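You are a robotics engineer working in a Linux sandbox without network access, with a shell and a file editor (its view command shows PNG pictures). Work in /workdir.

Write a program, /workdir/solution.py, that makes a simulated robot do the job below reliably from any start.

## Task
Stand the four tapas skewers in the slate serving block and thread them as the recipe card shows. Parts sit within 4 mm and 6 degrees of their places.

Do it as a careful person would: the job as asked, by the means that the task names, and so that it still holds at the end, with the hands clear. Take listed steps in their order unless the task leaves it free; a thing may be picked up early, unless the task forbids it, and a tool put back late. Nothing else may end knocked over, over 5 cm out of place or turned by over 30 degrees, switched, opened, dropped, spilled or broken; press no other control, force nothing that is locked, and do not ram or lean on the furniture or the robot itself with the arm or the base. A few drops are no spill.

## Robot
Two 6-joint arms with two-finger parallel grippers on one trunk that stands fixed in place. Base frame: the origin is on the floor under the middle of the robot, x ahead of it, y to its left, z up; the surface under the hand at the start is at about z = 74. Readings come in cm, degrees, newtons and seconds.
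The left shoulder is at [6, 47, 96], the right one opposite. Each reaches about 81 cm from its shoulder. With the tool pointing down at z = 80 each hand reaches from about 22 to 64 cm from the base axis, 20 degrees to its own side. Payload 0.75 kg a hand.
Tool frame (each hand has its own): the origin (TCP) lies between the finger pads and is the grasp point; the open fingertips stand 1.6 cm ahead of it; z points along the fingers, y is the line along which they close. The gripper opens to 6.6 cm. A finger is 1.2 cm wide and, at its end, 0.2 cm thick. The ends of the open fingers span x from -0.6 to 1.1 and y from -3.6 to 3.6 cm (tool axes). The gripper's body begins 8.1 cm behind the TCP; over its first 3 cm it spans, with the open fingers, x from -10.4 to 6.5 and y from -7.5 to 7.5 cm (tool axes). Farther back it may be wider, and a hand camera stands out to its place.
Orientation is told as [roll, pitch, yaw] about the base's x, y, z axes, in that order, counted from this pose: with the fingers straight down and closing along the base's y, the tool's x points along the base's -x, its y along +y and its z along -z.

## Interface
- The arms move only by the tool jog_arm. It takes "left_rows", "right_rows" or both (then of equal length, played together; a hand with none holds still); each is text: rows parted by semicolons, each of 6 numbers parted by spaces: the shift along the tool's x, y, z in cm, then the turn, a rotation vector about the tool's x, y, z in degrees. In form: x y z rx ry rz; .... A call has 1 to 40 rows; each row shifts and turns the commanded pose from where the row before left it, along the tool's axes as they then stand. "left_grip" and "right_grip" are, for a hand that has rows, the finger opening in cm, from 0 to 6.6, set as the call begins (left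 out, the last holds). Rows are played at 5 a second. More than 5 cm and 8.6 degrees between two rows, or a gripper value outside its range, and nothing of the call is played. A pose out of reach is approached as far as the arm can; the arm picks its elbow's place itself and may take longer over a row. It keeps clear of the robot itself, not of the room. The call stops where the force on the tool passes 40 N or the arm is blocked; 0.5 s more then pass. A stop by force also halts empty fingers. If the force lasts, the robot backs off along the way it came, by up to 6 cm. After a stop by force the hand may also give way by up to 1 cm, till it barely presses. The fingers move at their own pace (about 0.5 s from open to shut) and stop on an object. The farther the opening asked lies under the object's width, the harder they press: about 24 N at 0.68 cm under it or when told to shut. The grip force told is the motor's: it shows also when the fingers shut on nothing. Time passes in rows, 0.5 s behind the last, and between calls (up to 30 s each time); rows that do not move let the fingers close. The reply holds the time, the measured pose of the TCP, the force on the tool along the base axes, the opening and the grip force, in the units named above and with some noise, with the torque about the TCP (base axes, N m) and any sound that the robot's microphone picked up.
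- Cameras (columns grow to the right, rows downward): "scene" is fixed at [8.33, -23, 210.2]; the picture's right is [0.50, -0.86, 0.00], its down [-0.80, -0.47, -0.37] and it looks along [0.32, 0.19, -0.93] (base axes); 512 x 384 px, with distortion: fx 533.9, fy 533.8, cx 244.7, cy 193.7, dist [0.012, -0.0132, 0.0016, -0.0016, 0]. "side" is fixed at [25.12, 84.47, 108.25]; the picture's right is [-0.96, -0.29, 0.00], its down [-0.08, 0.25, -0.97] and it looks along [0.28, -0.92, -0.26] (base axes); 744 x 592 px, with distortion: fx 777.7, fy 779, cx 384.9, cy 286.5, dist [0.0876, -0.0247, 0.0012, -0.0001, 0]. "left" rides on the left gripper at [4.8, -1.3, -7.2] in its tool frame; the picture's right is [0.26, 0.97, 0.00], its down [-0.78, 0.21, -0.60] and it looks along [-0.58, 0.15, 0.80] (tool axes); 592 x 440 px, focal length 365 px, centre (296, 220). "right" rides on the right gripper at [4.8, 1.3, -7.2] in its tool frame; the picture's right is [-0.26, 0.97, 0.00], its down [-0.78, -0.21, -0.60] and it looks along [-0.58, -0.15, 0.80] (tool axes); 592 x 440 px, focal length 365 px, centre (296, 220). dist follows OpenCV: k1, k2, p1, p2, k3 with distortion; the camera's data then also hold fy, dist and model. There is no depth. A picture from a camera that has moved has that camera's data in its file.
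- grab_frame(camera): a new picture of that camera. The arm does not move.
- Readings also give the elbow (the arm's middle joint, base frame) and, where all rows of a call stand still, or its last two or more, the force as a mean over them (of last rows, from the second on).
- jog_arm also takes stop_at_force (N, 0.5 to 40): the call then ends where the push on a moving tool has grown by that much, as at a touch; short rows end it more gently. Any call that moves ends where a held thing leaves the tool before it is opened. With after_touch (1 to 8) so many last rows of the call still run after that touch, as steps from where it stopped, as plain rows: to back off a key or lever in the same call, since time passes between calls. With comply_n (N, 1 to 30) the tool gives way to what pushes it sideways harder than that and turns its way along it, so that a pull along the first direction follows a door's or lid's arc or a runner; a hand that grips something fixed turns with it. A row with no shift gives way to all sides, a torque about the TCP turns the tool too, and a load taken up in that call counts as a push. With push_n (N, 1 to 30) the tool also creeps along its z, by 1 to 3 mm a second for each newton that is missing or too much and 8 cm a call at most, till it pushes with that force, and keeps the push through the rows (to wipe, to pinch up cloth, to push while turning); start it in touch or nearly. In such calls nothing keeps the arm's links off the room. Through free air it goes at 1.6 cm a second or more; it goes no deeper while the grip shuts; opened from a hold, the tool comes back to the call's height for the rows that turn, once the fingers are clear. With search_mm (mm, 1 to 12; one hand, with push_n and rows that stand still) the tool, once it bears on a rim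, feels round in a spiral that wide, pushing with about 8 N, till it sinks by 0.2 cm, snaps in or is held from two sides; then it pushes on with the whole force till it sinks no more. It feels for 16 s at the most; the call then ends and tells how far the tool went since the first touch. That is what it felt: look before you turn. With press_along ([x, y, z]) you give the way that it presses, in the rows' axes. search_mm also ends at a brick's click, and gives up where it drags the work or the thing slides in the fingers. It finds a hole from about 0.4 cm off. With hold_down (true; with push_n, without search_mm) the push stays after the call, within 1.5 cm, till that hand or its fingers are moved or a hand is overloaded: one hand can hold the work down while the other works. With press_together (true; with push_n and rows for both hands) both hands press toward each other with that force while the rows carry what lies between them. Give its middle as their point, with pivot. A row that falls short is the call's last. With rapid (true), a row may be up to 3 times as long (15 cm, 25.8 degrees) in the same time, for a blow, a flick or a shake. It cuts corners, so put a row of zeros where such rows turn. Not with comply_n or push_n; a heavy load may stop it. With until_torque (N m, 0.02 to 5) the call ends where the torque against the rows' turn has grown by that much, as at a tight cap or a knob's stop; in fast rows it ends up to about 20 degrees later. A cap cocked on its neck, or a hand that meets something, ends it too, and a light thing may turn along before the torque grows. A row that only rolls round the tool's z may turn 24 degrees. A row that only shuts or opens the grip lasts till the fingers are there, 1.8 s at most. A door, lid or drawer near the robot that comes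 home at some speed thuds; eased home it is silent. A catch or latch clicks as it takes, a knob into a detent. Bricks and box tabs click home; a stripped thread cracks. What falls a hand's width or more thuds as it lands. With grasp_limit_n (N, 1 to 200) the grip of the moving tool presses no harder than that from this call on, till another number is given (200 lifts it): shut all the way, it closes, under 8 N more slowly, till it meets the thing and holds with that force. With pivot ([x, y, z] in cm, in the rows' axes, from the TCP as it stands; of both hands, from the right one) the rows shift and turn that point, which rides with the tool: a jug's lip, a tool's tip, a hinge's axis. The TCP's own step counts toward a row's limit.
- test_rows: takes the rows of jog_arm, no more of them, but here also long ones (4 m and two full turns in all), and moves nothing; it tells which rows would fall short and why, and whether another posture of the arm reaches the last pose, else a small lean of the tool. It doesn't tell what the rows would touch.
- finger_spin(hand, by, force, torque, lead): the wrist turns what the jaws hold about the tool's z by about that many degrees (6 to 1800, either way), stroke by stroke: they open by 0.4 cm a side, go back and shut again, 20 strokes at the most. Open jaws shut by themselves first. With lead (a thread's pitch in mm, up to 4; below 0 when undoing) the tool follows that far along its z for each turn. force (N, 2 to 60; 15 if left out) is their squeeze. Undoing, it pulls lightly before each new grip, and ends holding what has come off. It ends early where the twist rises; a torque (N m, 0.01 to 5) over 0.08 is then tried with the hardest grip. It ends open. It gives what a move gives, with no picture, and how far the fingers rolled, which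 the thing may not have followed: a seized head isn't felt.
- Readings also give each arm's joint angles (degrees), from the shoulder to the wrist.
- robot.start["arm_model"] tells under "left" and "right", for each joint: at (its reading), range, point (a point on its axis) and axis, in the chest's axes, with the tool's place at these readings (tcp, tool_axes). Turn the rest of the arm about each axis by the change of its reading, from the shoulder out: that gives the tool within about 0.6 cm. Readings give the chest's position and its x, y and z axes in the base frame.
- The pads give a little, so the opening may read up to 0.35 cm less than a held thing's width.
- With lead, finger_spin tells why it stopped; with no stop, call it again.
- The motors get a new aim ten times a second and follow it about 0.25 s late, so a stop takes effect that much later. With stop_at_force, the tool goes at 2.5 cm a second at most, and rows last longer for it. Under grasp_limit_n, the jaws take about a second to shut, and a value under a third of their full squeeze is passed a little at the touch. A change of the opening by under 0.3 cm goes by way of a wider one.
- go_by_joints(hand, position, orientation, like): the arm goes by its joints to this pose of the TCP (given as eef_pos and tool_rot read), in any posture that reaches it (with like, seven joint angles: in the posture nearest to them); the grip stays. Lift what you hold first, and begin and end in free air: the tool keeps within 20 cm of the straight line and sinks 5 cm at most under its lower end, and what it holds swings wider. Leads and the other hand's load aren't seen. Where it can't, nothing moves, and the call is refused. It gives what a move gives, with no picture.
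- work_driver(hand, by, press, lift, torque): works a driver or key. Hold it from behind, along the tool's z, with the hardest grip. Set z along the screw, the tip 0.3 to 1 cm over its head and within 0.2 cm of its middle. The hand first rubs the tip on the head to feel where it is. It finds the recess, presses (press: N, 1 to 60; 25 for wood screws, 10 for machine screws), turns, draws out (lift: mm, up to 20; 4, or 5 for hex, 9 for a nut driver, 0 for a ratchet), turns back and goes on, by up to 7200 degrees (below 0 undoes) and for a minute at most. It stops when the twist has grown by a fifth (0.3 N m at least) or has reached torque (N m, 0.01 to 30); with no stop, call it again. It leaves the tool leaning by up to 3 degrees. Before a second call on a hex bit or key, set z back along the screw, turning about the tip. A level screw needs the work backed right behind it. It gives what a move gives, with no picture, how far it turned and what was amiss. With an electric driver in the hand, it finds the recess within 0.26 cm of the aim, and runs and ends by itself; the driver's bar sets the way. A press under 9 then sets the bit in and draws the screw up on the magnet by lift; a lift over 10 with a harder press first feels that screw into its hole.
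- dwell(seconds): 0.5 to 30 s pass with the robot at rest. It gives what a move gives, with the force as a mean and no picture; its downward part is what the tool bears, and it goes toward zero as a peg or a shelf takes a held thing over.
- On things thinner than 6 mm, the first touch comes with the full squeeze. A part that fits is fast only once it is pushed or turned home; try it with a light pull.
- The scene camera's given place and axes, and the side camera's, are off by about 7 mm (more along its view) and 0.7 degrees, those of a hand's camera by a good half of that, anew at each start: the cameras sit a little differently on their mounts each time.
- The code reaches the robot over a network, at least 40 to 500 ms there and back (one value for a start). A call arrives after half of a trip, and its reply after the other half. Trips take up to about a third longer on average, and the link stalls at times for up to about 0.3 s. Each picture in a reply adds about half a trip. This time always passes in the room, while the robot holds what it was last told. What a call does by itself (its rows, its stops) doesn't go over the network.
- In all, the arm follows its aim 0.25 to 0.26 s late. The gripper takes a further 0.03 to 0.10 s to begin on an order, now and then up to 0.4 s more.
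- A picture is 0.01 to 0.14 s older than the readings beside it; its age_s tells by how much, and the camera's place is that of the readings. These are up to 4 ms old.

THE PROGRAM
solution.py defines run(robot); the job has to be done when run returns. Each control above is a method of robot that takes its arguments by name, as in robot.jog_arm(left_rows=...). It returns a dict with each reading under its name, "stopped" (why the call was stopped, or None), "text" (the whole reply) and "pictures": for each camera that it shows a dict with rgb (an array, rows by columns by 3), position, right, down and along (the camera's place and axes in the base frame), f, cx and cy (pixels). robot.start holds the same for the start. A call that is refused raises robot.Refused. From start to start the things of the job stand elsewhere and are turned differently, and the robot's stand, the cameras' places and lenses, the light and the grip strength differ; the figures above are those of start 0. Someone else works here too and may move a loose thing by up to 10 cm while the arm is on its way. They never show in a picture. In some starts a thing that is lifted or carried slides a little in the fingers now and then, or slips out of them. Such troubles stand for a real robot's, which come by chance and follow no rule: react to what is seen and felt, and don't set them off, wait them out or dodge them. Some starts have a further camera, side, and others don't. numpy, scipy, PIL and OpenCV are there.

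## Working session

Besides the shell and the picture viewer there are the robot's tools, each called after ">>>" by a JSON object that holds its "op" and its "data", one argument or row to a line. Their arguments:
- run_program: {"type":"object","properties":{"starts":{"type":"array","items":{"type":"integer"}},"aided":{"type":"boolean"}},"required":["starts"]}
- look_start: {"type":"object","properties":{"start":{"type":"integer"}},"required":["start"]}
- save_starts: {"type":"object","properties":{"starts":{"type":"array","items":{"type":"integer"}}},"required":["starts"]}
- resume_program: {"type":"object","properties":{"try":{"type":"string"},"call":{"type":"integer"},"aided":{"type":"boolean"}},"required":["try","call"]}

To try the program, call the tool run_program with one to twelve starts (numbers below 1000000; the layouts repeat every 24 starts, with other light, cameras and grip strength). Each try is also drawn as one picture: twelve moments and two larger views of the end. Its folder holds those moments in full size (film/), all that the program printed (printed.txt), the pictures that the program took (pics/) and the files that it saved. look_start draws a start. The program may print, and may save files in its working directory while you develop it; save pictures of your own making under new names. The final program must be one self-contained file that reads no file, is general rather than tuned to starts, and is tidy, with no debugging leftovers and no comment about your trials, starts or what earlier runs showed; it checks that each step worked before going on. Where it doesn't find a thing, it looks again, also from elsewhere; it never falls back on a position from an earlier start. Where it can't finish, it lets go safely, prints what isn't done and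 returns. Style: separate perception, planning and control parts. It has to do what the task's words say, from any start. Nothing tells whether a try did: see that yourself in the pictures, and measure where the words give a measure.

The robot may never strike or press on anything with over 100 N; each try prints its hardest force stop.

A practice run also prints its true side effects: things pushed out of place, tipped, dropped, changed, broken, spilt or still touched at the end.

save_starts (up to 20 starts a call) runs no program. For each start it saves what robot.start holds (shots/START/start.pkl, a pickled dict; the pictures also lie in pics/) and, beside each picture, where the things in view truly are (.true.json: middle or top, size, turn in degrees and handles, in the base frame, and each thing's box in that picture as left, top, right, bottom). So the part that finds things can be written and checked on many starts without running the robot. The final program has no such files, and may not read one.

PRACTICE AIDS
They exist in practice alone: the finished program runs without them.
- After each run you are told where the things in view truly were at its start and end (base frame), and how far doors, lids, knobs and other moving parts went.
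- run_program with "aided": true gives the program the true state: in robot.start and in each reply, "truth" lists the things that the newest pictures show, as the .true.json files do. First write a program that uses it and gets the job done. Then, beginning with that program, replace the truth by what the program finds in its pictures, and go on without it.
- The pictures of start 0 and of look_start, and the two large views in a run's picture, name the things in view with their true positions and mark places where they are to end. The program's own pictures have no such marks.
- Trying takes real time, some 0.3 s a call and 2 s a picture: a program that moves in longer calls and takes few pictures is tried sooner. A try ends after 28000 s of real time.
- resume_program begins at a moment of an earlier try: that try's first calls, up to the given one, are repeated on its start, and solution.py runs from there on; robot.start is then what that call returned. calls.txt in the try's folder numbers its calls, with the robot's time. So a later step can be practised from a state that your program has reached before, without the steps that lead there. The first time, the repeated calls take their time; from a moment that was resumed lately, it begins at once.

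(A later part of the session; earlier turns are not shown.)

View /workdir/view/sheet_040.png

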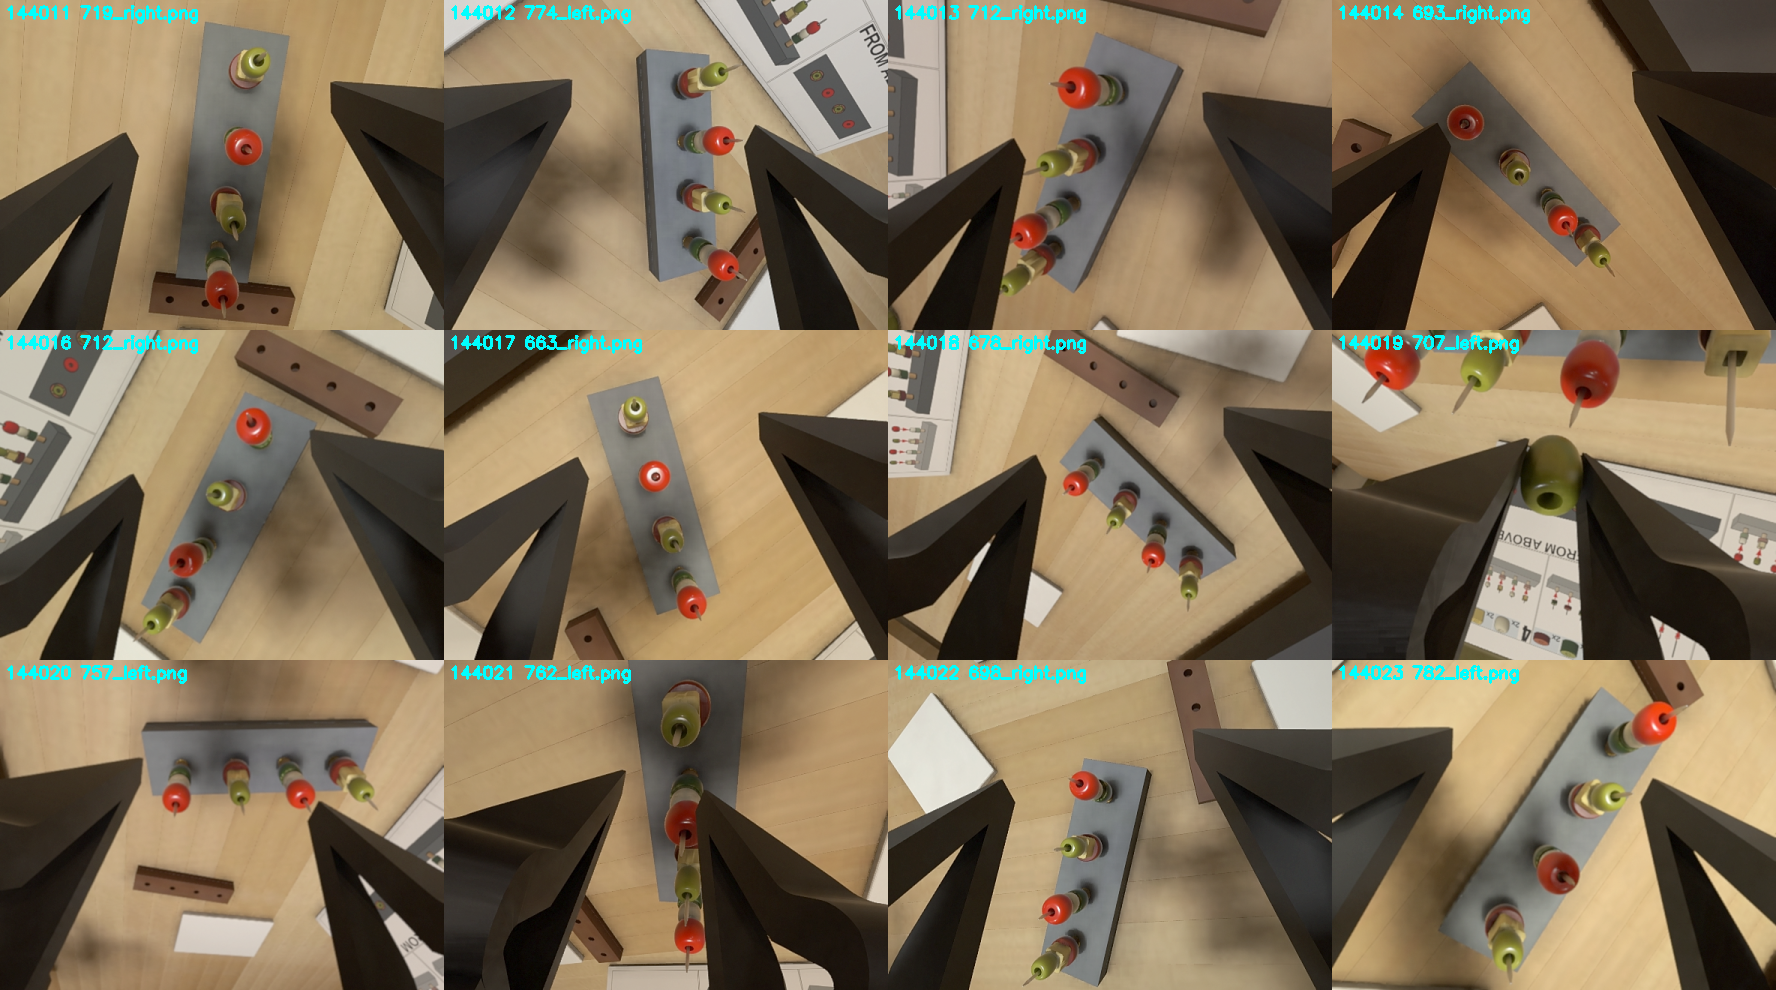

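```bash
cd /workdir && python3 - <<'EOF'
import glob, os, cv2, numpy as np
def sheet(run, pick, name, cols=8):
    fs = sorted(glob.glob('runs/%s/pics/*.png' % run), key=lambda f:int(os.path.basename(f).split('_')[0]))
    print(run, len(fs))
    t=[]
    for f in pick(fs):
        im=np.uint8(255*(cv2.resize(cv2.imread(f),(236,176),interpolation=cv2.INTER_AREA)/255.)**0.75); cv2.putText(im,os.path.basename(f)[:-4],(3,13),0,0.45,(255,255,0),1); t.append(im)
    while len(t)%cols: t.append(0*t[0])
    cv2.imwrite('view/'+name,np.vstack([np.hstack(t[i:i+cols]) for i in range(0,len(t),cols)]))
sheet('040_start144021', lambda fs: fs[-64:], 'late_144021.png')
sheet('039_start144006', lambda fs: fs[18:74], 'early_144006.png')
EOF
```

```text
040_start144021 227
039_start144006 246
```

View /workdir/view/late_144021.png

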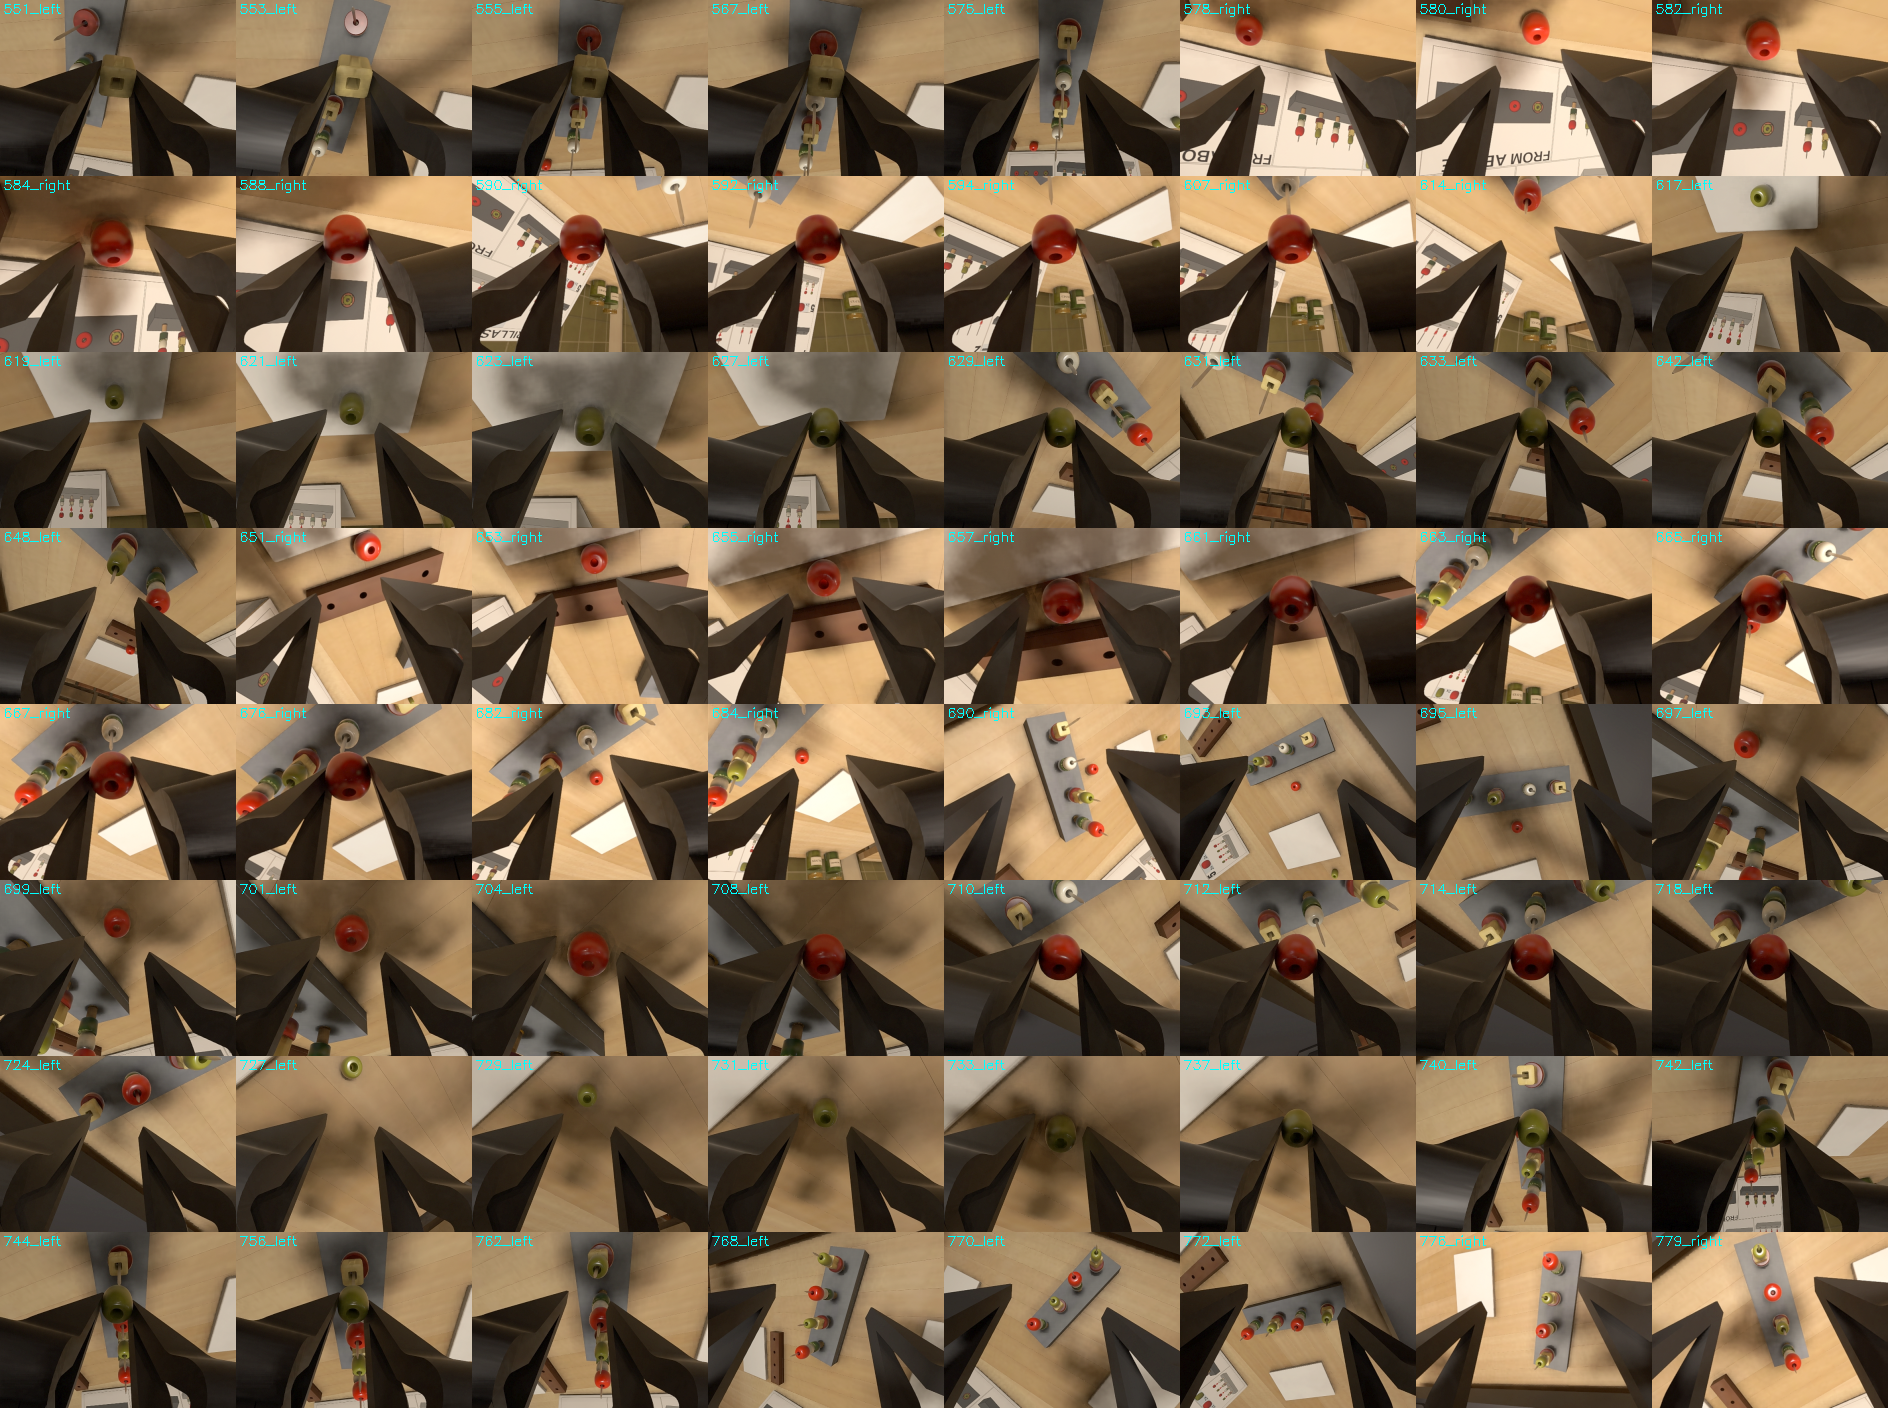

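View /workdir/view/early_144006.png

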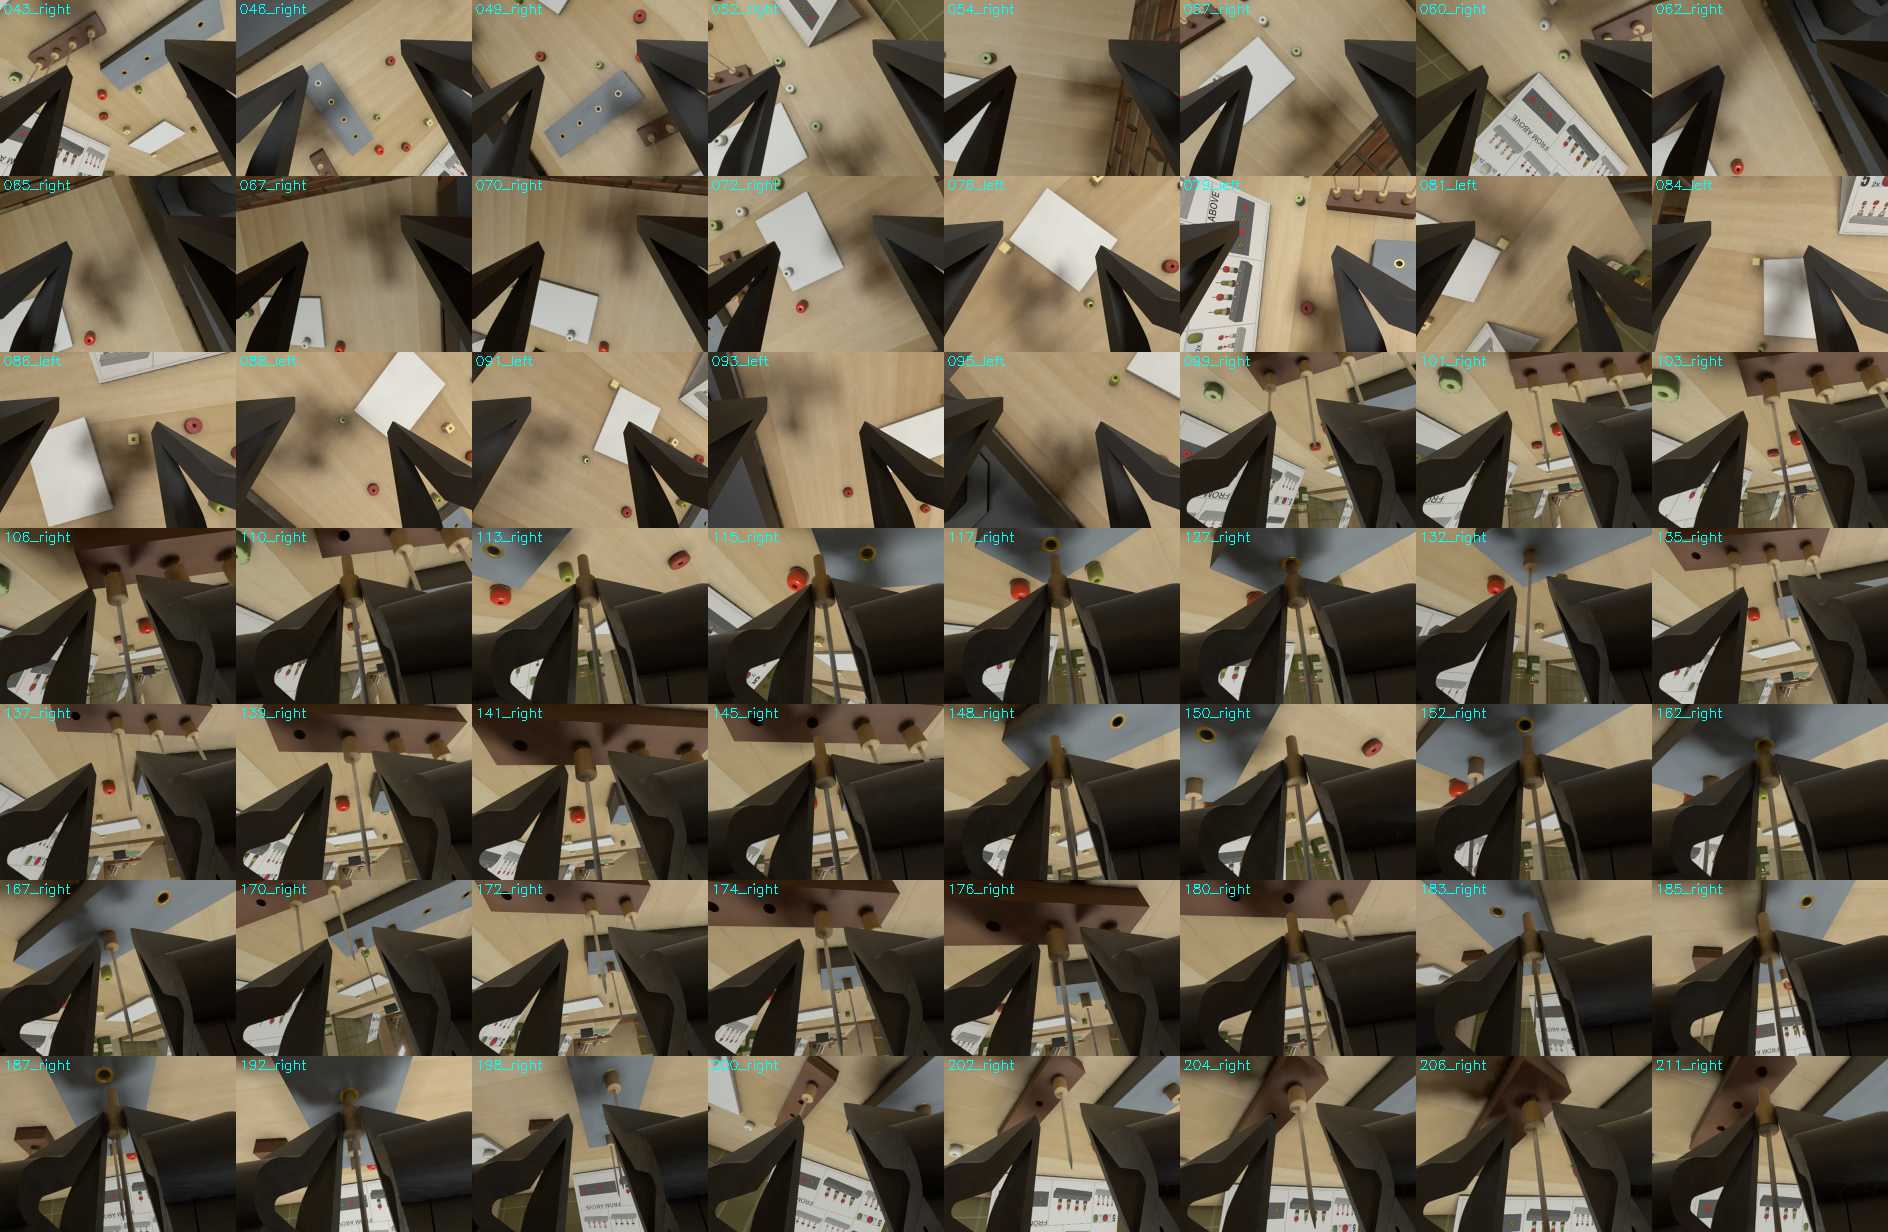

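```bash
cd /workdir && python3 - <<'EOF'
import glob, os, cv2, numpy as np
fs = sorted(glob.glob('runs/039_start144006/pics/*.png'), key=lambda f:int(os.path.basename(f).split('_')[0]))[73:105]
t=[]
for f in fs:
    im=np.uint8(255*(cv2.resize(cv2.imread(f),(236,176),interpolation=cv2.INTER_AREA)/255.)**0.75); cv2.putText(im,os.path.basename(f)[:-4],(3,13),0,0.45,(255,255,0),1); t.append(im)
cv2.imwrite('view/mid_144006.png',np.vstack([np.hstack(t[i:i+8]) for i in range(0,32,8)]))
EOF
python3 tools/lint.py; grep -n -E "^(import|from) " solution.py; md5sum solution.py
```

```text
undefined []
2740 lines, longest 129 over 125: 5
8:import copy
9:import itertools
10:from collections import Counter, namedtuple
12:import cv2
13:import numpy as np
14:from scipy.optimize import linear_sum_assignment
15:from scipy.spatial import ConvexHull, KDTree
16:from scipy.spatial.transform import Rotation
c968b2f5ab672aa1bdfc420fefb444cf  solution.py
```

View /workdir/view/mid_144006.png

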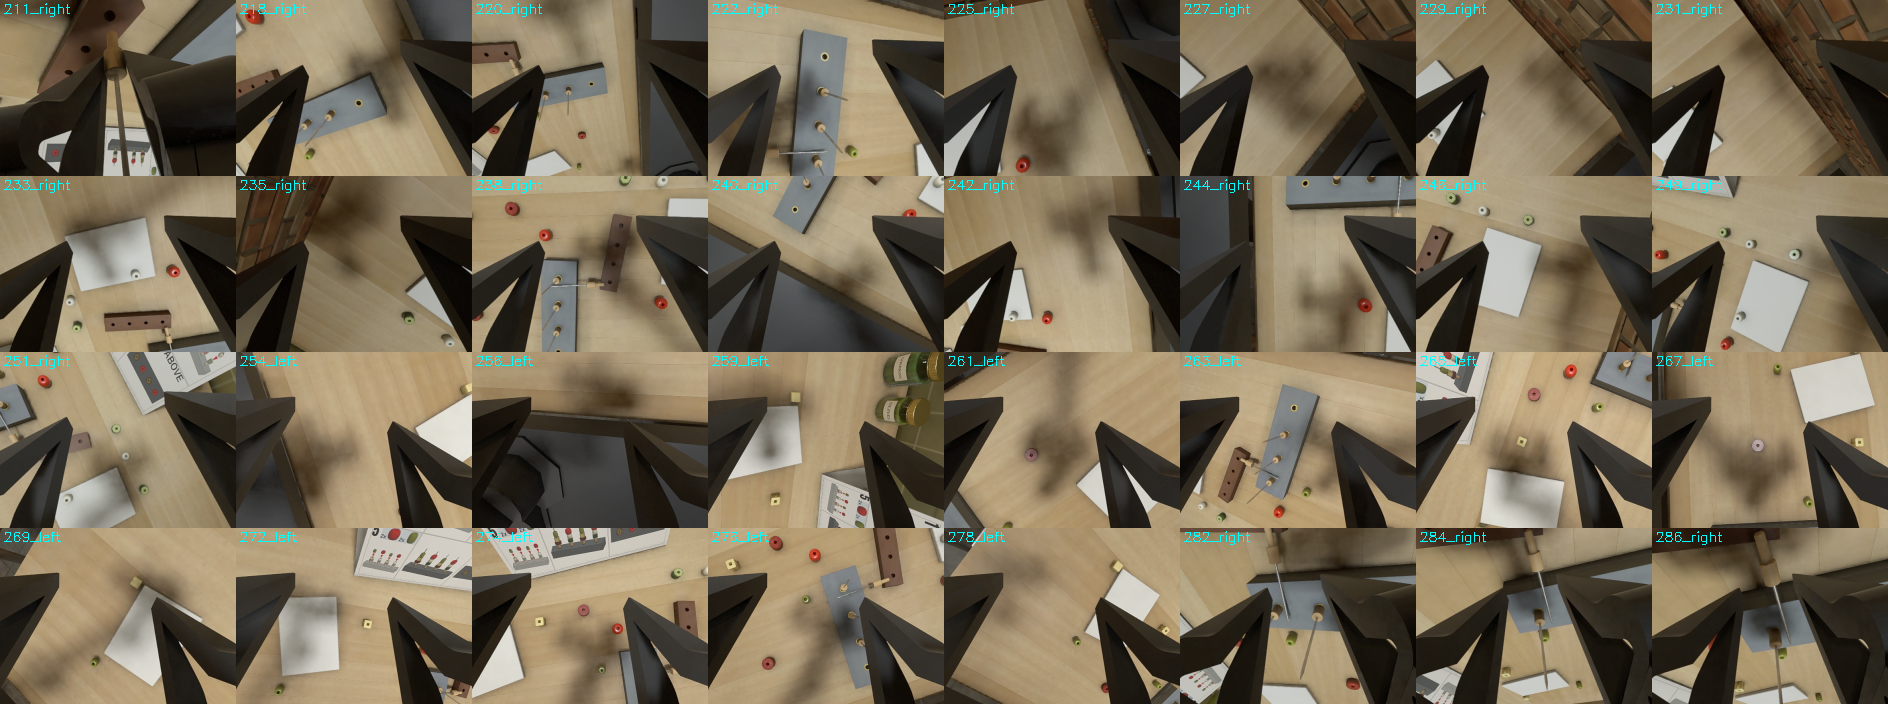

